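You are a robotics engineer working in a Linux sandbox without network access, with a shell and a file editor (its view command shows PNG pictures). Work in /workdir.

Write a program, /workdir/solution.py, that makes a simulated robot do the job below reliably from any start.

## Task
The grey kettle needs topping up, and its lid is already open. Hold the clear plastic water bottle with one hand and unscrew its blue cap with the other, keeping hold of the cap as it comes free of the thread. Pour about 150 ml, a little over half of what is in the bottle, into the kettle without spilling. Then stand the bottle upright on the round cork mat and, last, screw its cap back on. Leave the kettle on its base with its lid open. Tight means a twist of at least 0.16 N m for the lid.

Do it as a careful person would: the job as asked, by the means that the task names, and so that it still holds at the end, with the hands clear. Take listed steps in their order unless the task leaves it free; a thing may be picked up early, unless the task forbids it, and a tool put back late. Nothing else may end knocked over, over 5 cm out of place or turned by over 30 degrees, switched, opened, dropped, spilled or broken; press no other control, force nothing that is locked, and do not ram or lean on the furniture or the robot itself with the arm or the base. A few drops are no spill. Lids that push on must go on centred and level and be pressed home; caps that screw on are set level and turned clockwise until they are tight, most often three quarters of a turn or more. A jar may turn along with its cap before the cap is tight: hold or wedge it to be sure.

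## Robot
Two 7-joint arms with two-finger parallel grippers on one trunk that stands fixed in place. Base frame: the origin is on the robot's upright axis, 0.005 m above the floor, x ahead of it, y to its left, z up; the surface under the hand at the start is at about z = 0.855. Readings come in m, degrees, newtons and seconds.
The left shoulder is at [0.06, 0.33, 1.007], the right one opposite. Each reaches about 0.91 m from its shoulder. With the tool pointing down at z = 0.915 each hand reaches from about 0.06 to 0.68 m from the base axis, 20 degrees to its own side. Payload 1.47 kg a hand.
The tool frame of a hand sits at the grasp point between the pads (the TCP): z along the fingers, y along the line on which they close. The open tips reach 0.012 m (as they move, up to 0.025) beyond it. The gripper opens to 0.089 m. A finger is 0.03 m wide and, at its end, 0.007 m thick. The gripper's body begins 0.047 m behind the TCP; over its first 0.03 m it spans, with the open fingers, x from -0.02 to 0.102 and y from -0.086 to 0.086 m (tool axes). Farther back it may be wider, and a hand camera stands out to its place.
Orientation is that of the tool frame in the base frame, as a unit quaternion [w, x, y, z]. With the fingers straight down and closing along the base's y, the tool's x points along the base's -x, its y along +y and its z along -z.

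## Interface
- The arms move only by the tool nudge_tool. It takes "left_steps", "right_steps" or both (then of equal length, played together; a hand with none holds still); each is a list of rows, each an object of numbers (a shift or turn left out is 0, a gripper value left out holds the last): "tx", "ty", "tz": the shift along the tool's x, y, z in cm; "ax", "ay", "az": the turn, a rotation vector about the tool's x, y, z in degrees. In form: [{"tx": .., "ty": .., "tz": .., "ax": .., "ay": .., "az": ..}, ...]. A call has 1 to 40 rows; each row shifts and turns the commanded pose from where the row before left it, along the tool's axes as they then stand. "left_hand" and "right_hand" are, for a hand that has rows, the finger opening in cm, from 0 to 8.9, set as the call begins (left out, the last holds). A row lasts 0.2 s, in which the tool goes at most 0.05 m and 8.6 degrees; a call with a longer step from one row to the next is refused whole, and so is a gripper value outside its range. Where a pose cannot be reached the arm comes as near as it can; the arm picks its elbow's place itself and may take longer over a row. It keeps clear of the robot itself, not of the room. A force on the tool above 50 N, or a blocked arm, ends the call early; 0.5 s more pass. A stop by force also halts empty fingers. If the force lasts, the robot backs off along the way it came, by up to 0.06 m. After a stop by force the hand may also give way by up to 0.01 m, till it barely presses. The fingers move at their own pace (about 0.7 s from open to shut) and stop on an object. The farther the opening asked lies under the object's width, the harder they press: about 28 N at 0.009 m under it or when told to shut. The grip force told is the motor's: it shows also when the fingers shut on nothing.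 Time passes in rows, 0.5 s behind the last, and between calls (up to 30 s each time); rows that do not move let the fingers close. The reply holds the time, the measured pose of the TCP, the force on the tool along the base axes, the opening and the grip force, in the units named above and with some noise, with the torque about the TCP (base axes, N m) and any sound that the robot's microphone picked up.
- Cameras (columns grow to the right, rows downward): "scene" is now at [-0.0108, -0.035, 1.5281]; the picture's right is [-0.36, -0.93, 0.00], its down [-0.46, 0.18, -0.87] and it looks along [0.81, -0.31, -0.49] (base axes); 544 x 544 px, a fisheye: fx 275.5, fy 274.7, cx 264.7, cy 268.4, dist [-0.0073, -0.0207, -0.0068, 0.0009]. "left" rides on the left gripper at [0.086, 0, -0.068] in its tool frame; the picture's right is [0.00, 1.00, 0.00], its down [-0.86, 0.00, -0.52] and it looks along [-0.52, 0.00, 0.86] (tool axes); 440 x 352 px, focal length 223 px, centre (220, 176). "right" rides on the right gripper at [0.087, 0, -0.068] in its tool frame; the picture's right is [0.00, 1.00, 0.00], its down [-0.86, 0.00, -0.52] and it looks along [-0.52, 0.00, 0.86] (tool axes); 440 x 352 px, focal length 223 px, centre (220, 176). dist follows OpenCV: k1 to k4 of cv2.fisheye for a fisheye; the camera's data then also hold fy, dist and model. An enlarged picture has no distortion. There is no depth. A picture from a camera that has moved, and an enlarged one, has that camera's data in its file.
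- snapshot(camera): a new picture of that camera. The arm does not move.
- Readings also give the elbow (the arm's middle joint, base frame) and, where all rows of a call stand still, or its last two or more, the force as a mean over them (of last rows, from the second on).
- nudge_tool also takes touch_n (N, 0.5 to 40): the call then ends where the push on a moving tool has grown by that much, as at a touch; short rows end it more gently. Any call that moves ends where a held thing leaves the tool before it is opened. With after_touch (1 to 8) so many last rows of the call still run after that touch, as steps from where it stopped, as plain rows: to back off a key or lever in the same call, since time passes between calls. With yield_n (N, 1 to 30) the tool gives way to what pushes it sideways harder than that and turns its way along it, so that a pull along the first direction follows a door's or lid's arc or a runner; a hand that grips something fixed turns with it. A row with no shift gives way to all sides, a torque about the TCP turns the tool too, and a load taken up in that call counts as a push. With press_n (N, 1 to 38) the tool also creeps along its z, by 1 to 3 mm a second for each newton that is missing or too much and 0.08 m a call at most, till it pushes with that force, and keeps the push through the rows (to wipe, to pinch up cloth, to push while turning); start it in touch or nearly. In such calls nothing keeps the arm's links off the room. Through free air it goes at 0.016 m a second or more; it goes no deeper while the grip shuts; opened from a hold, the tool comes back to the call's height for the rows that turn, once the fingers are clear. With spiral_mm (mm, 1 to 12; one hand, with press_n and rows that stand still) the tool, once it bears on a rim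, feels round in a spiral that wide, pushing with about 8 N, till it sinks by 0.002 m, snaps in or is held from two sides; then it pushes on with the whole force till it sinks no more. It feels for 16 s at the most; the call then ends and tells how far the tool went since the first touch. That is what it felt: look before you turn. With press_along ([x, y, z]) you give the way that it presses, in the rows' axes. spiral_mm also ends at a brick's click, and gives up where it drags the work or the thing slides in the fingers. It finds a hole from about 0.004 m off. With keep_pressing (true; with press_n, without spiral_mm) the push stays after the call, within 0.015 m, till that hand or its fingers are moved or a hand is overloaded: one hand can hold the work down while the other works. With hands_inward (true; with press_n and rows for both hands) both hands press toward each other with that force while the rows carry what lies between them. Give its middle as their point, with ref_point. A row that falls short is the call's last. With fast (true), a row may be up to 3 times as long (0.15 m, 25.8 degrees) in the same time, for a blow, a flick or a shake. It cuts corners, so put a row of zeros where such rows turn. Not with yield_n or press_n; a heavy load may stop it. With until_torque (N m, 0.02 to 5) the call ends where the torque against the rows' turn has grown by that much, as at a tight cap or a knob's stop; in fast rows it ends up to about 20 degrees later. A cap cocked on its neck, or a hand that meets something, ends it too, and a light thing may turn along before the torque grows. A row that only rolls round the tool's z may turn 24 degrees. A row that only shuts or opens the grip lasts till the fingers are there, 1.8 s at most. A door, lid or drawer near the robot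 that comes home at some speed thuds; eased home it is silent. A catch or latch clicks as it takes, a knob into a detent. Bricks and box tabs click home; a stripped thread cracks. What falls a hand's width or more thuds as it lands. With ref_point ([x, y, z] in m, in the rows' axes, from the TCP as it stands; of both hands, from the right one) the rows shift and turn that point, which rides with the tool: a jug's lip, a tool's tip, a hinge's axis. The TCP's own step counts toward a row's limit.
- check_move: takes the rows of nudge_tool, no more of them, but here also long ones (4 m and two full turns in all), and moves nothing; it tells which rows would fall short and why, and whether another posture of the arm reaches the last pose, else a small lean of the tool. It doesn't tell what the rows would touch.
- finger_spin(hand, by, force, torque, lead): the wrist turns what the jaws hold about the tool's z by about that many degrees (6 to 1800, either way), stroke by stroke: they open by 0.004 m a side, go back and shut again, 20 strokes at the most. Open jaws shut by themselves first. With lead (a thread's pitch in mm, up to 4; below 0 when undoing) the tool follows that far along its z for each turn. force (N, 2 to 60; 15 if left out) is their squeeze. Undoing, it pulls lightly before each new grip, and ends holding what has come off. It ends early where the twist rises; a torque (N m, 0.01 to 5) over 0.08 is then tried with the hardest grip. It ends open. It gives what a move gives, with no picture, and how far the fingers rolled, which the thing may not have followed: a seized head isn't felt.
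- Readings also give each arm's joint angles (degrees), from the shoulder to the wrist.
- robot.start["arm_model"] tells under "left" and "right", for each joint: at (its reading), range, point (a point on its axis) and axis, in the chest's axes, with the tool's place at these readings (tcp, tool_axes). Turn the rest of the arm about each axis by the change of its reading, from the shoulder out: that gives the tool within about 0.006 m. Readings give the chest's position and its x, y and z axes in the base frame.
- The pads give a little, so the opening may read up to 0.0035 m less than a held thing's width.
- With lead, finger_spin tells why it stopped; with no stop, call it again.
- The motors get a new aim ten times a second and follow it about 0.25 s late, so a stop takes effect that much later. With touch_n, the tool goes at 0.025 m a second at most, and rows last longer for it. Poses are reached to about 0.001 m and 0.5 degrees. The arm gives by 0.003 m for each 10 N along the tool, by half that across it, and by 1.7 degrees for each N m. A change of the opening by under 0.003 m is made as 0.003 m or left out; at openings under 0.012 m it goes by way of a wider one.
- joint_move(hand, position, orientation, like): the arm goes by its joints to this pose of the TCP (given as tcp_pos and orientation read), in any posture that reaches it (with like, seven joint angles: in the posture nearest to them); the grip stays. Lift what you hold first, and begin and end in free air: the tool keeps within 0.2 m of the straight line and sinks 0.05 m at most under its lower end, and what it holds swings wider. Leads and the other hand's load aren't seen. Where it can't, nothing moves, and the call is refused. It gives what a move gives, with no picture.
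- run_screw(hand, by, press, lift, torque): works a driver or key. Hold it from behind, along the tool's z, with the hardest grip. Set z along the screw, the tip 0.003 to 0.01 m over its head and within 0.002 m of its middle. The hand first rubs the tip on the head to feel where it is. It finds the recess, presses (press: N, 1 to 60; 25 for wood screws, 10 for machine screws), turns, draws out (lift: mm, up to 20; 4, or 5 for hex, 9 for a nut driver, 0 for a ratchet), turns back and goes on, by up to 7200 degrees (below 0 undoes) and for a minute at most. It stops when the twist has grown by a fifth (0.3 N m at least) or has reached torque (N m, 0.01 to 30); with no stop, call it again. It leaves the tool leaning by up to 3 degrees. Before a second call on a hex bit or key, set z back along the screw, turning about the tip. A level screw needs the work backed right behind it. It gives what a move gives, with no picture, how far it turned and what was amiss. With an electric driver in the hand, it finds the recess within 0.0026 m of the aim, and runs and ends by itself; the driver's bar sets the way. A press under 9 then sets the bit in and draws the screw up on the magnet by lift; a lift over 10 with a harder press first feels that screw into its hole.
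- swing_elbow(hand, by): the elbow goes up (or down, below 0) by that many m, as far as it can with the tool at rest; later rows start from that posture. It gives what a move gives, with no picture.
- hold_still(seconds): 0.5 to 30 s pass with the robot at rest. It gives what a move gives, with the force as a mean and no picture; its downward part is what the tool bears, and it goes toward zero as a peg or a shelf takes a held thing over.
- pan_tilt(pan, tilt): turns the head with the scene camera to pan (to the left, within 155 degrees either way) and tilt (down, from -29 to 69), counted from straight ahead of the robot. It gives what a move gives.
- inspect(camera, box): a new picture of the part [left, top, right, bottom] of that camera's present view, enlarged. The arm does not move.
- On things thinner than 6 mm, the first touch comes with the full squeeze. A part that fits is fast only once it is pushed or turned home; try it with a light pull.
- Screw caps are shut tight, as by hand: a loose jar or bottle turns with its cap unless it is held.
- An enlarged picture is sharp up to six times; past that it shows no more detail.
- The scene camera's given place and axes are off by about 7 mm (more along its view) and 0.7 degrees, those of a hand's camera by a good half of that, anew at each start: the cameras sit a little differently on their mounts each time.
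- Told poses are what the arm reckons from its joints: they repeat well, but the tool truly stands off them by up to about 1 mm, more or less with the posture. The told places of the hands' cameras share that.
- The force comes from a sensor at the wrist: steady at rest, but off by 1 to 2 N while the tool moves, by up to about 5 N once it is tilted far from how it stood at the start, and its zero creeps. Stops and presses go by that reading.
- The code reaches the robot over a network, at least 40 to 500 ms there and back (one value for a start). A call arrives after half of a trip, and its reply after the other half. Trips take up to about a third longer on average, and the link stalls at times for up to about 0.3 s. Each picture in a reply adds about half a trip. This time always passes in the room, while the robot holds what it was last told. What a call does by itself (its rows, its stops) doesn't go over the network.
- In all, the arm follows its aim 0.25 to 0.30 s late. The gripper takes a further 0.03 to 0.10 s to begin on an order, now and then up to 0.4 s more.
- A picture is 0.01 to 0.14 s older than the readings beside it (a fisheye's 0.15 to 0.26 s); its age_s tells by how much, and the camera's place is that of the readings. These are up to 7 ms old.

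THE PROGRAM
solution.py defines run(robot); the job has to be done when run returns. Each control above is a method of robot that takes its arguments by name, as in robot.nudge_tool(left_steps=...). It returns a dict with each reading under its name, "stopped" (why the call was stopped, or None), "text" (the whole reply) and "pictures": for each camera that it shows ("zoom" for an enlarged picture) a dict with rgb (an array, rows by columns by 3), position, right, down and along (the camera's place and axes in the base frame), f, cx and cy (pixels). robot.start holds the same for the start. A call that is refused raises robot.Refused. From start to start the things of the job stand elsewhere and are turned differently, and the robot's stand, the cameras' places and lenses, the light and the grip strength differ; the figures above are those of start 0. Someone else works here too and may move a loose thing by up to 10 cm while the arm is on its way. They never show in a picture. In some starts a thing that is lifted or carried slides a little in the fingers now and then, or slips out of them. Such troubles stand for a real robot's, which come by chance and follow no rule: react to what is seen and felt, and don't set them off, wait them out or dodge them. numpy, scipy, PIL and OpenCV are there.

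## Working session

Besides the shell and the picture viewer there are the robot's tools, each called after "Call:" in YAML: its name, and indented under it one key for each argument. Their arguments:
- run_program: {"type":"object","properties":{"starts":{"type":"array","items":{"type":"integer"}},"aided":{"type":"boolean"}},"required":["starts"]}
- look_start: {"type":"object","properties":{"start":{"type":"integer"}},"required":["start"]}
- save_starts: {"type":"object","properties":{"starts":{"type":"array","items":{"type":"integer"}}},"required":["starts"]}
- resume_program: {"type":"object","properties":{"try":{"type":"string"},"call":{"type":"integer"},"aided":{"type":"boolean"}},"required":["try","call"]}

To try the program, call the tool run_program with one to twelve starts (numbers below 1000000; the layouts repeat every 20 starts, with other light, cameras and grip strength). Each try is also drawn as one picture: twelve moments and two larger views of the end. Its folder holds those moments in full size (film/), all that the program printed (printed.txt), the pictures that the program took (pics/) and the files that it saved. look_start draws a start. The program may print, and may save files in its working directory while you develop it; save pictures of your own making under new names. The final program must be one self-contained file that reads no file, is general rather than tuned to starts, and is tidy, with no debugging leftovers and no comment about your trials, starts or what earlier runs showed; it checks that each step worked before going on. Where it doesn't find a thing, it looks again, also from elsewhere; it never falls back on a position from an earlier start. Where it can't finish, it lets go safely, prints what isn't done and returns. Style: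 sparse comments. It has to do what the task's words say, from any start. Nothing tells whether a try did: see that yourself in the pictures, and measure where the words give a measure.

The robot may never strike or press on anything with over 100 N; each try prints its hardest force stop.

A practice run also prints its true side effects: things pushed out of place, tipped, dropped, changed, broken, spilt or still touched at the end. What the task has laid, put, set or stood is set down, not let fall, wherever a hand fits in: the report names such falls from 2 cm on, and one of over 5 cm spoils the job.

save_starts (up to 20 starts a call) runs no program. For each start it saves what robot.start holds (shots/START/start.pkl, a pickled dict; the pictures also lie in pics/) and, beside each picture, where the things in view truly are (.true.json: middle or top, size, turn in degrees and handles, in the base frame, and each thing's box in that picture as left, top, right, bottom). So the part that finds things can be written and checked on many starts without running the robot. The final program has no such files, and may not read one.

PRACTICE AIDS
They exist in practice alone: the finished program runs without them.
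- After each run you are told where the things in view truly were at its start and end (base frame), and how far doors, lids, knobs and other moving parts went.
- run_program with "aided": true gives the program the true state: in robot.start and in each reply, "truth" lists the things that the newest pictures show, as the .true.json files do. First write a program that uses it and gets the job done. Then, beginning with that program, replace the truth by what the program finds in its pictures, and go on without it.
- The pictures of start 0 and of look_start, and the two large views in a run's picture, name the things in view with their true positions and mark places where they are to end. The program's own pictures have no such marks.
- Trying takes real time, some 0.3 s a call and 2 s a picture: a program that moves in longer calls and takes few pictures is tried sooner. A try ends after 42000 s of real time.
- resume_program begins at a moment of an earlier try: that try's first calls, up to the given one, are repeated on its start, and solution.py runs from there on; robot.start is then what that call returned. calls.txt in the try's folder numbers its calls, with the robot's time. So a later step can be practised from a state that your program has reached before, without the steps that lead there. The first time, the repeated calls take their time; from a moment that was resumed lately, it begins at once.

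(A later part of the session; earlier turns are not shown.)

```bash
cd /workdir && cat src/b_arms.py && cat build.py && cat dev/ly4.py dev/ly5.py dev/ly6.py
```

```text
# ------------------------------------------------------------------- poses

Pose = namedtuple("Pose", "p R")


def level(yaw, roll=0.0):
    """Tool axes with the fingers along `yaw` and, unless rolled, the camera on top."""
    z = heading(yaw)
    return np.column_stack([UP, np.cross(z, UP), z]) @ turn(UP, roll)


def overhead(yaw, lean=0.0):
    """Tool axes with the fingers down and the camera toward `yaw`; the fingers lean that way."""
    x = heading(yaw)
    return np.column_stack([x, np.cross(x, UP), -UP]) @ turn(EY, lean)


def pinching(place, yaw, lean):
    """The pose that pinches a low thing on the ground; leaning far, it uses the pads' lower corners."""
    R = overhead(yaw, lean)
    corner = R @ [-0.5 * FINGER_WIDTH, 0, FINGER_REACH]
    return Pose(at_height(place - (corner if lean > 30 else CAP_DEPTH * R[:, 2]), place[2] - corner[2]), R)


def shifted(pose, up=0.0, back=0.0):
    return Pose(pose.p + up * UP - back * pose.R[:, 2], pose.R)


def above(pose, other):
    """The pose moved a little toward another one and raised to its height."""
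    return Pose(at_height(pose.p + 0.12 * (other.p - pose.p), max(pose.p[2], other.p[2])), pose.R)


def route(*stops, step=0.035, swing=8.0):
    """Evenly spaced poses along straight lines through the stops, without the first."""
    poses = []
    for a, b in zip(stops, stops[1:]):
        spin = Rotation.from_matrix(a.R.T @ b.R).as_rotvec()
        count = np.ceil(max(np.linalg.norm(b.p - a.p) / step, np.degrees(np.linalg.norm(spin)) / swing, 1))
        poses += [Pose(a.p + s * (b.p - a.p), a.R @ Rotation.from_rotvec(s * spin).as_matrix())
                  for s in np.arange(1, count + 1) / count]
    return poses


# -------------------------------------------------------------------- arms

class Link:
    """Passes calls to the robot and keeps its newest readings."""

    def __init__(self, robot):
        self.robot = robot
        self.readings = dict(robot.start)

    def call(self, control, **arguments):
        try:
            reply = getattr(self.robot, control)(**arguments)
        except self.robot.Refused as refusal:
            raise Failed(f"the robot refused: {refusal}") from refusal
        self.readings.update(reply)
        return reply

    @property
    def time(self):
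        return self.readings["time_s"]


class Arm:
    """One arm: its readings, its moves and a model that predicts its posture."""

    def __init__(self, link, name):
        self.link, self.name = link, name
        model = link.readings["arm_model"][name]
        chest = np.array(link.readings["chest position"])
        self.home, self.limits = np.array(model["at"]), np.array(model["range"]).T
        self.points = np.vstack([model["point"], model["tcp"]]) + chest
        self.axes = np.array(model["axis"]) / np.linalg.norm(model["axis"], axis=1, keepdims=True)
        self.home_axes = Rotation.from_matrix(np.transpose(model["tool_axes"])).as_matrix()
        self.shoulder = self.points[0]
        self.aim = self.first_pose = self.pose
        self.first_picture = link.readings["pictures"][name]

    def read(self, what):
        return np.array(self.link.readings[f"{self.name}_{what}"], float)

    @property
    def pose(self):
        return Pose(self.read("tcp_pos"), Rotation.from_quat(np.roll(self.read("orientation"), -1)).as_matrix())

    def camera(self):
        """The hand camera's data for the present pose."""
        pic, R = self.first_picture, self.pose.R @ self.first_pose.R.T
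        return {**pic, **{axis: R @ pic[axis] for axis in ("right", "down", "along")},
                "position": self.pose.p + R @ (pic["position"] - self.first_pose.p)}

    def placed(self, points):
        """Points given in the tool's frame, in the base frame."""
        return self.pose.p + points @ self.pose.R.T

    def chain(self, angles):
        """The joints' points followed by the TCP, the joints' axes and the tool's axes."""
        turns = Rotation.from_rotvec(self.axes * np.radians(angles - self.home)[:, None]).as_matrix()
        R, points, axes = np.eye(3), [self.shoulder], []
        for joint, axis, link in zip(turns, self.axes, np.diff(self.points, axis=0)):
            R = R @ joint
            axes.append(R @ axis)
            points.append(points[-1] + R @ link)
        return np.array(points), np.array(axes), R @ self.home_axes

    def solve(self, pose, angles, rounds=12):
        """The joint angles for a pose that lie nearest to the given ones, and the miss."""
        for _ in range(rounds):
            points, axes, R = self.chain(angles)
            miss = np.r_[pose.p - points[-1], 0.3 * Rotation.from_matrix(pose.R @ R.T).as_rotvec()]
            if np.linalg.norm(miss) < 1e-4:
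                break
            J = np.hstack([np.cross(axes, points[-1] - points[:-1]), 0.3 * axes]).T
            step = np.degrees(J.T @ np.linalg.solve(J @ J.T + 1e-4 * np.eye(6), miss))
            angles = angles + step / max(1.0, np.abs(step).max() / 15)
        return angles, np.linalg.norm(miss)

    def margins(self, poses, clearance):
        """Yields how easily the arm takes each pose in turn: below 0 it can't, 1 is ample."""
        angles = self.read("joint angles")
        for pose in poses:
            before = angles
            angles, miss = self.solve(pose, angles)
            points = self.chain(angles)[0]
            centres = np.vstack([np.linspace(points[3], points[5], 6), np.linspace(points[6], pose.p, 4)[:2],
                                 points[6] - 0.097 * pose.R[:, 2], pose.p + HAND_BALLS @ pose.R.T])
            radii = np.r_[np.full(9, 0.05), np.full(len(HAND_BALLS), 0.025)]
            yield min((np.min([angles - self.limits[0], self.limits[1] - angles]) - 4) / 16,
                      (clearance(centres) - radii).min() / 0.04,
                      (35 - np.abs(angles - before).max()) / 15, 1.1 - miss / 0.001, 1.0)

    def best(self, options, clearance):
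        """Of (poses, cost, label) options, the label of the safest."""
        winner, record = None, -0.3
        for poses, cost, label in sorted(options, key=lambda option: option[1]):
            margins = list(takewhile(lambda m: m - cost > record, self.margins(poses, clearance)))
            if len(margins) == len(poses):
                winner, record = label, min(margins) - cost
        if winner is None:
            raise Failed(f"the {self.name} arm has no safe way")
        self.record = record  #DEV
        return winner

    def follow(self, poses, opening=None, **options):
        """Move through the poses; returns why the move stopped early, or None."""
        if opening is not None:
            options[f"{self.name}_hand"] = 100 * opening
        rows = []
        for a, b in zip([self.aim, *poses], poses):
            values = np.r_[100 * (b.p - a.p) @ a.R, Rotation.from_matrix(a.R.T @ b.R).as_rotvec(degrees=True)]
            rows.append(dict(zip(("tx", "ty", "tz", "ax", "ay", "az"), values.round(6).tolist())))
        for first in range(0, len(rows), 40):
            options[f"{self.name}_steps"] = rows[first:first + 40]
            stopped = self.link.call("nudge_tool", **options)["stopped"]
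            if stopped:
                self.aim = self.pose
                return stopped
        self.aim = poses[-1]
        return None

    def travel(self, poses, opening=None):
        """Move through free air and make sure that the hand arrived."""
        stopped = self.follow(poses, opening)
        if stopped and "left the tool" in stopped:
            raise Slipped(f"the {self.name} hand lost what it held")
        if stopped or np.linalg.norm(self.pose.p - poses[-1].p) > 0.012:
            raise Failed(f"the {self.name} hand did not arrive: {stopped or 'out of reach'}")

    def move(self, *stops, opening=None, **pace):
        self.travel(route(self.aim, *stops, **pace), opening)

    def rise_to(self, z):
        if self.aim.p[2] < z:
            self.move(Pose(at_height(self.aim.p, z), self.aim.R), step=0.025)

    def feel(self, up, force, step=0.002):
        """Move straight up or down till something resists; tells whether anything did."""
        start = self.aim
        stopped = self.follow(route(start, shifted(start, up), step=step), touch_n=force)
        self.aim = shifted(start, self.aim.p[2] - start.p[2])
        return bool(stopped)

    def trim(self):
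        """Take out what the hand stands off its aim."""
        goal, self.aim = self.aim, Pose(self.pose.p, self.aim.R)
        if np.linalg.norm(goal.p - self.aim.p) > 0.0008:
            self.follow([goal])
        self.aim = goal

    def swing_to(self, pose, posture):
        """Go to a pose by the joints, ending in about the given posture."""
        angles = self.solve(pose, np.array(posture, float), rounds=80)[0]
        self.link.call("joint_move", hand=self.name, position=pose.p.tolist(), like=angles.tolist(),
                       orientation=np.roll(Rotation.from_matrix(pose.R).as_quat(), 1).tolist())
        self.aim = pose
        if np.linalg.norm(self.pose.p - pose.p) > 0.012:
            self.aim = self.pose
            raise Failed(f"the {self.name} hand did not get out of the way")

    def grip(self, opening):
        self.follow([self.aim], opening)

    def holds(self, width):
        return -0.006 < self.read("opening") - width < 0.003 and self.read("finger_force") > 8
"""python3 build.py final | dev [KEY=VALUE ...] [extra.py ...]"""
import sys,glob
src=''.join(open(f).read() for f in sorted(glob.glob('/workdir/src/*.py')))
if sys.argv[1]=='final':
    src=''.join(l for l in src.splitlines(True) if '#DEV' not in l)
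else:
    src+=open('/workdir/dev/harness.py').read()+'\nSTOP=None; DRY=False\n'
    for a in sys.argv[2:]:
        if a.startswith('RESUME='):   # RESUME=018_start53:40 ; needs resumed(job)
            import pickle,zlib,base64
            d,n=a[7:].split(':'); st=pickle.load(open(f'/workdir/runs/{d}/states.pkl','rb'))[int(n)]
            a='STATE=(%s,%r)'%(n,base64.b64encode(zlib.compress(st)))
        src+=(open(a).read() if a.endswith('.py') else a)+'\n'
open('/workdir/solution.py','w').write(src); compile(src,'solution.py','exec')
exec(open('/workdir/dev/ly2.py').read().split("if __name__=='__main__':\n  for")[0])
for n in L9:
    f,j,label,yaw=lying(n); left=j.left; S=dict(l=label); NOTES.clear(); t=time.time()
    j.close_up=lambda *a,**k:None; globals().update(fit_lying=lambda p,z:(S['l'],yaw))
    def sight(arm,poses,guess,radius,fit):
        for p in poses: arm.travel(p)
        return fit(None) if arm is left else guess
    j.sight=sight; j.search=lambda name,g,c:c(S['l'],None); left.holds=j.right.holds=lambda w:True
    fol=left.follow
    def follow(poses,opening=None,**o):
        if o.get('touch_n')==8: S['l']=S['l']+poses[-1].p-left.aim.p; note('drag',S['l'][:2])
        return fol(poses,opening,**o)
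    left.follow=follow; left.feel=lambda d,*a,**k:left.move(shifted(left.aim,-.045 if d<-.1 else max(d,-.038))) or True
    j.find_bottle=lambda:j.top; j.glance_at_top=lambda g:g; j.head_camera=f.start['pictures']['scene']
    try: j.stand_up(); j.take_bottle(); res='ok'
    except Failed as e: res=str(e)
    Q=np.array(f.qs['left']); M=np.minimum(Q-left.limits[0],left.limits[1]-Q)
    print(n,label[:2],yaw,res,'lim %.0f j%d'%(M.min(),M.min(0).argmin()+1),*['%s %s %.2f;'%(a[0],a[1][:2] if a[0]!='plan grip' else '',a[-1] if a[0]!='drag' else 0) for a in NOTES][:7],'%.1fs'%(time.time()-t))
def _run(robot):
    job = Job(robot); job.survey()
    try: job.stand_up(); job.take_bottle()
    except Failed as e: print('FAILED', e); job.let_go()
exec(open('/workdir/dev/ly2.py').read().split("if __name__=='__main__':\n  for")[0])
f,j,label,yaw=lying(269); left=j.left
for q in ([-73,89,81,157,-46,-3,-53],[9,1,3,153,109,80,-155],[-1,5,48,149,-145,69,161]): print(left.chain(np.array(q,float))[0][3:].ravel())
for spot in ([.4,.03],[.4,-.07],[.4,.13],[.5,.03],[.5,.33],[.4,.33]):
  spot=np.array([*spot,.86])
  for a in (-70,-55,-40,-25,20):
    goal=Pose(spot+.1*UP,level(bearing(spot-left.shoulder)+a)); st=Pose(goal.p+.045*UP,overhead(bearing(goal.R[:,2])))
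    out=[]
    for q0 in (LEFT_POSTURE,[9,30,55,110,-30,70,-35]):
        q=left.solve(st,np.array(q0,float),80)[0]; Q=[]
        for p in route(st,shifted(goal,.045),goal,swing=6): q=left.solve(p,q)[0]; Q.append(q)
        Q=np.array(Q); out.append('%s j6min %.0f lim %.0f'%(Q[-1].round().astype(int),Q[:,5].min(),np.minimum(Q-left.limits[0],left.limits[1]-Q).min()))
    print(spot[:2],a,*out,sep=' | ')
```

```bash
cd /workdir && sed -n 315,556p src/c_job.py
```

```text
        left = self.left
        ends = [(label - 0.075 * heading(yaw), yaw), (label + LABEL_TO_CAP * heading(yaw), yaw + 180)]
        way = self.plan_descent([(*end, lean) for end in ends for lean in (-12, 0, 25, 50)], -0.02)
        if not way:
            raise Failed("the bottle lies out of the left hand's reach")
        if self.grip_lying(way):
            left.move(shifted(left.aim, 0.02), step=0.01)
            goal = Pose(left.aim.p + 0.1 * heading(bearing(COUNTER_FRONT - label)), left.aim.R)
            left.follow(route(left.aim, goal, step=0.005), touch_n=8.0)
            left.feel(-0.02, 6.0, step=0.004)
            self.back_up(way)

    def turn_upright(self):
        left = self.left

        def option(spot, turning):
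            goal = Pose(spot + GRIP_HEIGHT * UP, level(bearing(spot - left.shoulder) + turning))
            way = route(left.aim, shifted(left.aim, 0.11), shifted(goal, 0.045), step=0.02, swing=6.0)
            tops = np.array([p + R @ TOP_IN_HAND for p, R in way])
            cost = abs(spot[1]) + 20 * np.maximum(0.08 - gap_to(self.posts(), tops[6:]), 0).mean()
            clear = shifted(goal, 0.235, 0.05)
            return way + route(way[-1], goal, clear, above(clear, LEFT_REST), LEFT_REST), cost, way

        left.follow(left.best([option(spot, a) for spot in self.free_spots() for a in (-55, -40, -25, 20)],
                              lambda p: self.clearance(p + 0.015 * UP)))
        note("upright", left.aim.p, left.record)  #DEV
        if left.holds(2 * BOTTLE_RADIUS):
            left.feel(-0.15, 2.5, step=0.003)
        self.top = at_height(left.pose.p, self.top[2])
        self.retire(left)

    # Carrying it

    def check_hold(self):
        """Look where the bottle's top is in the right hand's frame, and note whether it has slid."""
        pose, cap = self.right.pose, self.left.placed(AROUND_HELD_CAP)
        for radius, lean in ((0.07, 0), (0.1, -22), (0.1, 22), (0.16, 0)):
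            guess = self.right.placed(turn(EY, lean) @ self.top_in_hand)
            axis = unit(guess - pose.p)
            top = fit_top(self.close_up(guess - 0.02 * axis, radius), guess, False, pose.R[:, 1], axis, cap)
            if top is not None:
                seen = (top - pose.p) @ pose.R
                self.slid = np.linalg.norm(seen - TOP_IN_HAND) > 0.013
                self.top_in_hand = seen if self.slid else TOP_IN_HAND
                note("hold", seen - TOP_IN_HAND, "SLID" if self.slid else "")  #DEV
                return seen
        raise Failed("the bottle's neck is not where the hand should hold it")

    def holding(self, place, yaw):
        """The right hand's pose that carries the bottle over a place."""
        z = self.counter + CARRY_HEIGHT + CAP_TOP - np.linalg.norm(self.top_in_hand)
        return Pose(at_height(place, z), level(yaw))

    def carry_route(self, goal):
        """Poses that take the upright bottle up and to a goal, round whatever stands between."""
        start = self.right.aim
        raised = Pose(at_height(start.p, goal.p[2]), start.R)
        poses = route(raised, goal, step=0.02, swing=6.0)
        for top, radius in self.posts():
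            room = min(radius + 0.095, flat_distance(goal.p, top), flat_distance(start.p, top))
            poses = [Pose(p + max(0.0, room - flat_distance(p, top)) * heading(bearing(p - top)), R) for p, R in poses]
        return route(start, raised, *poses, step=0.03)

    def carry(self, has_moved, plan):
        """Take the bottle leg by leg to a goal, which is looked at anew before and after each leg."""
        there = False
        for _ in range(20):
            if not has_moved(there) and there:
                return
            there = self.carry_on(plan())
        raise Failed("the bottle did not get to its place")

    def carry_on(self, goal):
        """Take the bottle one leg toward a goal, with a fresh grip if it slides; true once it is there."""
        right = self.right
        rise = goal.p[2] - right.aim.p[2]
        poses = self.carry_route(goal)
        leg = route(right.aim, shifted(right.aim, rise), step=0.01) if rise > 0.008 else poses[:max(10, len(poses) - 8)]
        stopped = right.follow(leg)
        if not right.holds(2 * BOTTLE_RADIUS):
            self.top = at_height(right.pose.p, self.ground(right.pose.p) + CAP_TOP)
            self.with_cap(self.park_left)
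            self.withdraw(self.right)
            self.take_bottle()
            return False
        self.check_hold()
        if stopped or (self.slid and not self.on_mat_edge(right.pose.p, 0.033)):
            self.set_down()
            return False
        return rise <= 0.008 and len(leg) == len(poses)

    def set_down(self):
        """Lower the bottle till it stands, right it if it leans, and take a fresh grip."""
        right = self.right
        ground = self.ground(right.pose.p)
        gap = right.pose.p[2] + np.linalg.norm(self.top_in_hand) - CAP_TOP - ground
        if not right.feel(-max(gap, 0.0) - 0.025, 2.5, step=0.003):
            raise Failed("the bottle did not come to stand")
        for _ in range(5):
            askew = unit(self.check_hold())[2]
            if abs(askew) < 0.12:
                break
            over_foot = shifted(right.aim, back=(right.aim.p[2] - ground) * askew)
            right.follow(route(right.aim, over_foot, step=0.003), press_n=9.0, press_along=[-1, 0, 0])
            right.aim = Pose(right.pose.p, right.aim.R)
        right.grip(WIDE_OPEN)
        high, _, ahead = self.check_hold()
        note("set down", right.pose.p[2] - ground, ground + CAP_TOP - right.pose.p[2] - high)  #DEV
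        self.head_error += np.clip(ground + CAP_TOP - right.pose.p[2] - high, -0.005, 0.005) * UP
        right.move(shifted(right.aim, ground + GRIP_HEIGHT - right.aim.p[2], -ahead * self.slid), step=0.015)
        right.trim()
        if not self.grip_bottle():
            raise Failed("the bottle got away")
        self.top = right.placed(TOP_IN_HAND)

    def mat_moved(self, _):
        before, self.mat = self.mat, self.find_mat()
        return flat_distance(before, self.mat) > 0.012

    def plan_standing(self, places):
        """Of (place, cost) options, the safest pose with the bottle over one of them."""
        goals = [(self.holding(place, yaw), cost + extra)
                 for place, cost in places for yaw, extra in self.grip_yaws(place)]
        return self.right.best([(self.carry_route(goal), cost, goal) for goal, cost in goals], self.clearance)

    def plan_for_mat(self):
        inward = heading(bearing(self.right.shoulder - self.mat))
        return self.plan_standing([(self.mat + offset * inward, 15 * offset) for offset in (0.0, 0.01, 0.02)])

    def stand_on_mat(self):
        self.check_hold()
        self.carry(self.mat_moved, self.plan_for_mat)
        self.set_down()

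    def make_room(self, place):
        """Stand the bottle well away from a place."""
        spots = [(spot, 4 * max(0.0, 0.3 - flat_distance(spot, place)) + flat_distance(spot, self.top) / 2)
                 for spot in self.free_spots()]
        self.park_left()
        self.take_bottle()
        self.carry(lambda _: False, lambda: self.plan_standing(spots))
        self.set_down()
        self.retire(self.right)

    # Pouring

    def pouring_pose(self, yaw, tilt):
        R = level(yaw, tilt)
        upright = CARRY_HEIGHT + CAP_TOP - KETTLE_HEIGHT
        top = (self.kettle + np.interp(tilt, [0, 60], [0.175, 0.014]) * heading(yaw + 90)
               + np.interp(tilt, [0, 60, 85, 94], [upright, 0.077, 0.045, 0.04]) * UP)
        return Pose(top - R @ self.top_in_hand, R)

    def tilting(self, yaw, first, last, swing=6.0):
        return [self.pouring_pose(yaw, t) for t in np.linspace(first, last, int(abs(last - first) / swing) + 2)[1:]]

    def tip(self, tilt, swing):
        aim = self.right.aim
        now = np.degrees(np.arctan2(-aim.R[2, 1], aim.R[2, 0]))
        self.right.travel(route(aim, *self.tilting(bearing(aim.R[:, 2]), now, tilt, swing)))

    def kettle_moved(self, must_see):
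        before, seen = self.kettle, self.glance_at_kettle(self.kettle)
        if seen is not None or must_see:
            self.kettle = self.find_kettle() if seen is None else seen
        return flat_distance(before, self.kettle) > 0.015

    def plan_pour(self):
        goals = [(self.pouring_pose(yaw, 0), yaw) for yaw in range(36, 115, 6)]
        return self.right.best([(self.carry_route(goal) + self.tilting(yaw, 0, 100), abs(yaw - 60) / 200, goal)
                                for goal, yaw in goals], self.clearance)

    def pour(self):
        for _ in range(4):
            self.carry(self.kettle_moved, self.plan_pour)
            note("pour", self.kettle, bearing(self.right.aim.R[:, 2]), self.right.record)  #DEV
            try:
                self.tip(68.0, 6.0)
                self.tip(BRINK_TILT, 3.6)
                seen = self.check_hold()
                if np.linalg.norm(seen - TOP_IN_HAND) < 0.035:
                    self.top_in_hand = seen
                    return self.dose()
            finally:
                self.tip(0.0, 6.0)
        raise Failed("the bottle keeps sliding in the hand")

    def weigh(self):
        """The right hand's load in millilitres, up to an offset that each move changes."""
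        self.right.travel([self.right.aim])
        return -self.right.read("mean force")[2] / 0.00981

    def dose(self):
        """Tip the bottle in gentle steps, weighing it in between, till the dose has run out."""
        if DRY: return  #DEV
        flow = Outflow()
        while flow.tilt < LAST_TILT:
            tilt = flow.tilt + (min(flow.missing + 35, 115) - flow.above_lip) / ML_PER_DEGREE
            self.tip(tilt, 3.0)
            flow.run_till(self.link.time - TILT_LEAD)
            flow.tilt, load = tilt, self.weigh()
            flow.run_till(self.link.time)
            while flow.above_lip > min(flow.missing + 20, 40):
                heavier, load = load, self.weigh()
                beat = self.link.time - flow.time
                flow.run_till(self.link.time, heavier - load)
                note("dose", tilt, "onset", flow.odds @ flow.onsets, "above", round(flow.above_lip), "missing", round(flow.missing))  #DEV
                if flow.odds @ flow.within(1.5 * beat) > flow.missing:
                    print(f"Poured about {flow.odds @ (flow.poured + flow.within(beat)):.0f} ml.")
                    return
        raise Failed(f"only about {DOSE_ML - flow.missing:.0f} ml came out")

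    # Screwing the cap

    def cap_pose(self, point, twist):
        """The left hand with the cap's top at a point; `twist` counts from the middle of the wrist's range."""
        R = overhead(bearing(point - self.left.shoulder) + twist, self.lean)
        return Pose(point - CAP_DEPTH * R[:, 2], R)

    def cap_place(self, pose):
        """The point and twist of a pose of the left hand."""
        point = pose.p + CAP_DEPTH * pose.R[:, 2]
        return point, wrapped(bearing(pose.R[:, 0]) - bearing(point - self.left.shoulder))

    def cap_route(self, point=None, twist=None, step=0.03, swing=7.0):
        """Poses to a new point and twist; what is left out stays."""
        here, now = self.cap_place(self.left.aim)
        point, twist = here if point is None else point, now if twist is None else twist
        swing = min(swing, 8.0) if self.lean else swing
        count = int(max(np.linalg.norm(point - here) / step, abs(twist - now) / swing)) + 2
        stops = [self.cap_pose(p, t) for p, t in zip(np.linspace(here, point, count), np.linspace(now, twist, count))]
        return route(self.left.aim, stops[1]) + route(*stops[1:], swing=max(swing, 8.5))

    def lean_for(self, place):
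        """The left hand leans outward where it cannot reach the top straight from above."""
        distance = flat_distance(place, self.left.shoulder)
        return np.interp(distance, [0.61, 0.68], [14.0, 25.0]) if distance > 0.555 else 0.0

    def come_over_top(self, end, holding):
        """Locate the bottle's top from above, near one end (-1 or 1) of the left hand's twist.

        Returns how far it can twist either way.
```

```bash
cd /workdir && cat src/a_vision.py
```

```text
"""Uncap the water bottle, pour 150 ml into the kettle, stand it on the mat and recap it.

The right hand holds the bottle from the side; the left hand works the cap from above.
Lengths are in metres and angles in degrees, in the base frame.
"""
from collections import namedtuple
from itertools import takewhile

import cv2
import numpy as np
from scipy.spatial.transform import Rotation

EX, EY, UP = np.eye(3)

COUNTER_GUESS = 0.86
LEFT_LIMIT = 0.67           # of the free part of the counter
BOTTLE_RADIUS = 0.035
CAP_TOP = 0.2535            # over the bottle's foot; "top" is this point, cap on or off
CAP_WIDTH, CAP_HEIGHT = 0.032, 0.013
LABEL_TO_CAP, LABEL_HEIGHT = 0.147, 0.05
CAP_PROFILE = [(0.0135, 0.0), (0.0151, -0.0008), (0.0158, -0.0026), (0.0158, -0.013)]
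RING_PROFILE = [(0.0154, -0.0148), (0.0154, -0.0178)]
DRUM_PROFILE = [(0.015, -0.0065), (0.016, -0.0055), (0.016, 0.0055), (0.015, 0.0065)]
MAT_RADIUS, MAT_HEIGHT = 0.068, 0.012
KETTLE_RIM_RADIUS, KETTLE_HEIGHT = 0.058, 0.211
BEAKER_RADIUS, BEAKER_HEIGHT = 0.04, 0.12

WIDE_OPEN, CAP_FREE, CAP_PINCH = 0.089, 0.05, 0.02
FINGER_WIDTH = 0.03
FINGER_REACH = 0.025        # of the shut tips beyond the TCP
HAND_BALLS = np.array([[0, 0.04, 0], [0, -0.04, 0], [0, 0.062, -0.05], [0, -0.062, -0.05], [0.08, 0, -0.07]])
GRIP_HEIGHT = 0.10          # of the right TCP over the bottle's foot
CAP_DEPTH = 0.012           # of the cap's top beyond the left TCP
THREAD_PITCH = 0.0035
CARRY_HEIGHT = 0.038        # of the bottle's foot over the counter

DOSE_ML = 150.0
BRINK_TILT, LIKELY_ONSET, LAST_TILT = 82.0, 87.6, 104.0
ML_PER_DEGREE = 25.0        # that a further tilt lifts above the lip
WEIR = 0.029                # v ml above the lip run off at WEIR * v ** 1.5 ml a second
TILT_LEAD = 0.12            # seconds by which a new tilt takes effect before its move ends


class Failed(Exception):
    """A step could not be done."""


class Slipped(Failed):
    """What a hand held has fallen, or needs a new grip."""


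# ---------------------------------------------------------------- geometry

def turn(axis, degrees):
    return Rotation.from_rotvec(np.radians(degrees) * axis).as_matrix()


def unit(v):
    return v / np.linalg.norm(v)


def heading(degrees):
    a = np.radians(degrees)
    return np.stack([np.cos(a), np.sin(a), np.zeros_like(a)], -1)


def bearing(v):
    return np.degrees(np.arctan2(v[..., 1], v[..., 0]))


def wrapped(degrees):
    return (degrees + 180) % 360 - 180


def flat_distance(a, b):
    return np.linalg.norm(a[..., :2] - b[..., :2], axis=-1)


def at_height(p, z):
    return np.array([p[0], p[1], z])


def gap_to(posts, points):
    """How far points lie from the nearest of some upright cylinders, given as (top, radius)."""
    outs = [np.array([flat_distance(points, top) - radius, points[:, 2] - top[2]]) for top, radius in posts]
    return np.min([np.hypot(*np.maximum(out, 0)) + np.minimum(out.max(0), 0) for out in outs], 0)


def lathe(profile, axis=UP):
    """Points on a body of revolution, given as (radius, height) pairs."""
    circle = heading(np.arange(0.0, 360.0, 5.0))
    points = np.vstack([r * circle + h * UP for r, h in profile])
    return Rotation.align_vectors([axis], [UP])[0].apply(points)


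def camera_axes(pic):
    return np.array([pic["right"], pic["down"], pic["along"]])


def project(pic, points):
    x, y, z = np.moveaxis((points - pic["position"]) @ camera_axes(pic).T, -1, 0)
    if pic.get("model") == "fisheye":
        r = np.hypot(x, y) + 1e-12
        t = np.arctan2(r, z)
        scale = t * np.polyval([*pic["dist"][::-1], 1.0], t * t) / r
    else:
        scale = 1.0 / np.maximum(z, 1e-3)
    return np.stack([pic["cx"] + pic["f"] * x * scale,
                     pic["cy"] + pic.get("fy", pic["f"]) * y * scale], -1)


def on_plane(pic, pixel, point, normal=UP):
    """Where the ray through a pixel meets a plane."""
    v = (np.asarray(pixel, float) - [pic["cx"], pic["cy"]]) / [pic["f"], pic.get("fy", pic["f"])]
    if pic.get("model") == "fisheye":
        v = cv2.fisheye.undistortPoints(v.reshape(1, 1, 2), np.eye(3), np.array(pic["dist"])).ravel()
    ray = np.append(v, 1.0) @ camera_axes(pic)
    return pic["position"] + ray * ((point - pic["position"]) @ normal) / (ray @ normal)


def pixels_per_metre(pic, point):
    return float(pic["f"] / np.linalg.norm(point - pic["position"]))


def on_counter(p):
    return 0.18 < p[0] < 0.85 and -0.5 < p[1] < LEFT_LIMIT - 0.05


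# ------------------------------------------------------------------ vision

OUTWARD = heading(np.arange(0.0, 360.0, 7.5))[:, :2]


def channels(pic):
    return cv2.split(softened(pic["rgb"], 0.7))


def blue_mask(pic, ignored=None):
    """The blue pixels, except those on an ignored convex shape."""
    r, g, b = channels(pic)
    mask = ((b - g > 0.2 * b + 5) & (b - r > 0.05 * b + 5)).astype(np.uint8)
    if ignored is not None:
        cv2.fillConvexPoly(mask, cv2.convexHull(project(pic, ignored).astype(np.int32)), 0)
    return mask


def cork_mask(pic):
    r, g, b = channels(pic)
    return (r - b > 0.27 * r + 6) & (g - b > 0.33 * (r - b)) & (g - b < 0.95 * (r - b)) & (r > 45)


def blobs(mask, least, bridge=1):
    """Pixel lists of a mask's patches, largest first; gaps under `bridge` pixels are spanned."""
    joined = cv2.dilate(mask.astype(np.uint8), np.ones((bridge, bridge), np.uint8))
    labels = cv2.connectedComponents(joined)[1] * mask
    counts = np.bincount(labels.ravel())
    order = [k for k in np.argsort(-counts) if k and counts[k] >= least]
    return [np.argwhere(labels == k)[:, ::-1] for k in order[:25]]


def middle_of(patch):
    return 2 * ((patch + 0.5) @ OUTWARD.T).max(0) @ OUTWARD / len(OUTWARD)


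def softened(image, blur):
    return cv2.GaussianBlur(image.astype(np.float32), (0, 0), blur)


def pick(image, pixels):
    u, v = np.moveaxis(pixels - 0.5, -1, 0).astype(np.float32)
    return cv2.remap(image, u, v, cv2.INTER_LINEAR, borderMode=cv2.BORDER_REPLICATE)


def sample(image, pic, points):
    return pick(image, project(pic, points))


def best_place(score, near, span, z):
    """Coarse-to-fine search of a level plane; returns the best place and its score."""
    for step in (span / 55, span / 400):
        ticks = np.arange(-span, span, step)
        grid = np.stack(np.meshgrid(near[0] + ticks, near[1] + ticks, [z]), -1).reshape(-1, 1, 3)
        scores = np.where(grid[:, 0, 0] > 0.22, score(grid), -9.0)
        near, span = grid[scores.argmax(), 0], 1.5 * step
    return near, scores.max()


def match_outline(pic, mask, shape, centre, normals):
    """Shift and scale a convex shape's outline onto the mask's edge; returns its place and score."""
    swell = round(0.0005 * pixels_per_metre(pic, centre))
    mask = cv2.distanceTransform(1 - mask, cv2.DIST_L2, 5) <= swell
    for span, growth, blur in ((0.012, 0.16, 0.0008), (0.0016, 0.06, 0.0004), (0.0004, 0.015, 0.0003)):
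        scale = pic["f"] / ((centre - pic["position"]) @ pic["along"])
        middle, pixels = project(pic, centre), project(pic, centre + shape)
        outline = pixels[(pixels @ normals.T).argmax(0)] - middle
        ticks = np.linspace(-span, span, 25) * scale
        grid = np.stack(np.meshgrid(ticks, ticks, 1 + np.linspace(-growth, growth, 9)), -1).reshape(-1, 1, 3)
        edge = middle + grid[..., :2] + grid[..., 2:] * outline + swell * normals
        image, across = softened(mask, blur * scale), 1.5 * blur * scale * normals
        scores = (pick(image, edge - across) - pick(image, edge + across)).mean(1)
        *shift, size = grid[scores.argmax(), 0]
        centre = pic["position"] + (on_plane(pic, middle + shift, centre, pic["along"]) - pic["position"]) / size
    return centre, scores.max()


def fit_patch(pic, mask, shape, guess, least, normals):
    """The best match of a shape to the mask's patches of at least that many square millimetres."""
    mm = 0.001 * pixels_per_metre(pic, guess)
    found = [match_outline(pic, mask, shape, on_plane(pic, patch.mean(0), guess, pic["along"]), normals)
             for patch in blobs(mask, least * mm * mm, int(mm) + 1)[:8]]
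    return max(found, key=lambda f: f[1], default=(None, 0.0))


def fit_top(pic, guess, capped, plane=UP, axis=UP, hidden=None):
    """The bottle's top in a close view, by its cap or by the blue ring that stays on its neck.

    It is taken to lie on the plane through the guess with the normal `plane`; without
    one, its size tells the range. `hidden` is a convex shape in front of it.
    """
    shape = lathe(CAP_PROFILE + RING_PROFILE if capped else RING_PROFILE, axis)
    middle, mask, normals = shape.mean(0), blue_mask(pic, hidden), OUTWARD
    if hidden is not None or not capped:
        near_side = project(pic, guess + 0.01 * np.cross(axis, np.cross(axis, pic["along"]))) - project(pic, guess)
        normals = normals[normals @ unit(near_side) > -0.1]
    centre, score = fit_patch(pic, mask, shape - middle, guess + middle, 300 if capped else 25, normals)
    note('fit_top', None if centre is None else centre - middle, score)  #DEV
    if score < 0.48:
        return None
    return (centre if plane is None else on_plane(pic, project(pic, centre), guess + middle, plane)) - middle


def fit_cap(pic, guess):
    """Where the loose cap lies on the ground of the guess, and its axis.

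    The axis points up if the closed end does, down if the hollow shows and is level for a cap on its side.
    """
    mm = 0.001 * pixels_per_metre(pic, guess)

    def fit(patch, axis):
        extent = ((patch + 0.5) @ OUTWARD.T).max(0)
        middle = 0.5 * (CAP_HEIGHT if axis[2] else CAP_WIDTH) * UP
        centre = on_plane(pic, middle_of(patch), guess + middle)
        excess = (extent - (project(pic, centre + lathe(DRUM_PROFILE, axis)) @ OUTWARD.T).max(0)) / mm
        return np.hypot(excess.std(), 0.3 * excess.mean()), centre - middle, axis

    hulls = [cv2.convexHull(patch)[:, 0] for patch in blobs(blue_mask(pic), 250 * mm * mm)[:8]]
    fits = [fit(hull, axis) for hull in hulls for axis in (UP, *heading(np.arange(0.0, 180.0, 5.0)))]
    misfit, place, axis = min(fits, key=lambda f: f[0], default=(np.inf, None, None))
    note('fit_cap', place, misfit, axis)  #DEV
    if misfit > 1.5:
        return None, None
    rim, within = (sample(np.log(channels(pic)[2] + 10), pic, place + lathe([(r, CAP_HEIGHT)])[None])
                   for r in (0.0145, 0.012))
    note('rim', np.median(rim - within))  #DEV
    return place, -axis if np.median(rim - within) > 0.08 else axis


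def wears_cap(pic, top):
    """Whether a solid blue patch, not just the thin ring, lies at the bottle's top."""
    depth = cv2.distanceTransform(blue_mask(pic), cv2.DIST_L2, 5) / pixels_per_metre(pic, top)
    note('wears_cap', sample(depth, pic, top + lathe([(0.004, -0.005), (0.011, -0.005)])[None]).max())  #DEV
    return sample(depth, pic, top + lathe([(0.004, -0.005), (0.011, -0.005)])[None]).max() > 0.006


def fit_lying(pic, z):
    """The label's middle and the cap's bearing from it, if the bottle lies with its axis near height z."""
    mask, shade = blue_mask(pic), np.log(channels(pic)[2] + 10)
    axes = heading(np.arange(360.0))[:, None]
    arc, length = np.radians(np.linspace(-65, 65, 14))[:, None], np.linspace(-0.02, 0.02, 7)[:, None]

    def fit(patch, height):
        cap = on_plane(pic, middle_of(patch), height * UP)
        mm, labels = 0.001 * pixels_per_metre(pic, cap), cap - LABEL_TO_CAP * axes
        aside = np.cross(axes, pic["position"] - labels)
        aside /= np.linalg.norm(aside, axis=2, keepdims=True)

        def skin(image, along, angle, radius=BOTTLE_RADIUS):
            outward = np.cos(angle) * np.cross(aside, axes) + np.sin(angle) * aside
            return sample(image, pic, labels + along * axes + radius * outward)

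        edges = [skin(shade, length, way, 0.03) - skin(shade, length, way, 0.04) for way in (-np.pi / 2, np.pi / 2)]
        edges += [skin(shade, way * 0.018, arc) - skin(shade, way * 0.033, arc) for way in (-1, 1)]
        stripe = skin(cv2.dilate(mask, np.ones((int(8 * mm) + 1,) * 2)), -0.023, arc).mean(1)
        scores = np.mean([np.tanh(2 * edge).mean(1) for edge in edges], 0) + 0.5 * stripe
        wrong_size = abs(np.log(len(patch) / (700 * mm * mm)))
        return scores.max() - 0.4 * wrong_size, labels[scores.argmax(), 0], float(scores.argmax())

    fits = [fit(patch, z + error) for patch in blobs(mask, 30)[:8] for error in (-0.015, 0.0, 0.015, 0.03)]
    score, label, yaw = max(fits, key=lambda f: f[0], default=(0, None, None))
    note("fit_lying", label, yaw, score)  #DEV
    return (on_plane(pic, project(pic, label), z * UP), yaw) if score > 0.55 else (None, None)


def find_blue(pic, z, over_label, ignored=None):
    """Places at height z of blue patches as wide as the cap, the likeliest first."""
    mask = blue_mask(pic, ignored)
    blue, found = np.argwhere(mask)[:, ::-1], []
    for patch in blobs(mask, 4):
        place = at_height(on_plane(pic, patch.mean(0), (z - 0.01 if over_label else z + 0.01) * UP), z)
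        width = CAP_WIDTH * pixels_per_metre(pic, place)
        label = np.linalg.norm(blue - project(pic, place - 0.15 * UP), axis=1) < 1.5 * width
        wrong_width = abs(np.log((np.ptp(patch, axis=0).max() + 1) / width))
        if on_counter(place):
            found.append((wrong_width + (over_label and label.sum() < 8), place))
    return [place for _, place in sorted(found, key=lambda f: f[0])]


def find_mat(pic, z):
    """The middle of the mat's upper face, which lies at height z."""
    cork = softened(cork_mask(pic), 1.5)
    circle = heading(np.arange(0.0, 360.0, 10.0))

    def score(grid):
        inner, edge, outer = (sample(cork, pic, grid + (MAT_RADIUS + d) * circle - 0.003 * UP).mean(1)
                              for d in (-0.025, -0.007, 0.007))
        return np.minimum(inner, edge) - outer

    place, value = best_place(score, (0.5, 0.15), 0.45, z)
    note("find_mat", place, value)  #DEV
    return place if value > 0.24 else None


def shade_and_tint(pic, blur):
    rgb = softened(pic["rgb"], blur)
    return np.log(rgb.mean(2) + 10), np.ptp(rgb, axis=2) / (rgb.max(2) + 10)


def find_kettle(pic, z, near=None):
    """The middle of the kettle's rim: a dark opening on a plain grey body with a black foot.

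    Near a known place the opening is enough, as the arm may hide the rest.
    """
    shade, tint = shade_and_tint(pic, max(0.6, pic["f"] / 900))
    circle = heading(np.arange(0.0, 360.0, 12.0))

    def wall(image, grid, radius, drop):
        front = heading(bearing(pic["position"] - grid) + np.arange(-66.0, 67.0, 12.0))
        return sample(image, pic, grid + radius * front - drop * UP)

    def opening(grid):
        rings = np.array([sample(shade, pic, grid + (KETTLE_RIM_RADIUS + d) * circle)
                          for d in np.arange(-0.009, 0.005, 0.0026)])
        hole = np.median(sample(shade, pic, grid + 0.035 * circle[::3]), axis=1, keepdims=True)
        edges = np.tanh(2 * (rings[3:] - rings[:-3]))
        return ((edges.mean(2) + np.percentile(edges, 25, axis=2)).max(0)
                + np.tanh(2 * (wall(shade, grid, 0.061, 0.03) - hole)).mean(1))

    def whole(grid):
        foot = np.tanh(2 * (wall(shade, grid, 0.072, 0.165) - wall(shade, grid, 0.078, 0.195))).mean(1)
        mottle = np.abs(np.diff(wall(shade, grid, 0.061, 0.03))).mean(1)
        return opening(grid) + foot - 3 * mottle - 2 * np.median(wall(tint, grid, 0.061, 0.03), axis=1)

    place, value = best_place(whole, (0.55, -0.1), 0.36, z) if near is None else best_place(opening, near, 0.14, z)
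    note("find_kettle", place, value)  #DEV
    needed = 1.85 if near is None else 1.6 if flat_distance(place, near) < 0.04 else 2.2
    return place if value > needed else None


def find_beaker(pic, z):
    """The top of the white beaker: a plain bright cylinder with darker surroundings."""
    shade, tint = shade_and_tint(pic, 0.6)
    drops = np.linspace(0.02, 0.1, 6)[:, None] * UP

    def score(grid):
        toward = bearing(pic["position"] - grid)
        walls = [grid + 0.036 * heading(toward + a) - drops for a in (-45, 0, 45)]
        wall = [sample(shade, pic, w) for w in walls]
        beside = [sample(shade, pic, grid + 0.055 * heading(toward + a) - drops) for a in (-80, 80)]
        below = sample(shade, pic, grid + 0.052 * heading(toward + np.linspace(-50, 50, 6)) - BEAKER_HEIGHT * UP)
        edges = [np.tanh(2 * (w - o)).mean(1) for w, o in zip(wall, (beside[0], below, beside[1]))]
        return (np.min(edges, 0) + np.mean(edges, 0) - 3 * np.mean([w.std(1) for w in wall], 0)
                - 2 * sample(tint, pic, walls[1]).mean(1))

    place, value = best_place(score, (0.6, 0.15), 0.36, z)
    note("find_beaker", place, value)  #DEV
    return place if value > 0.7 else None
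```

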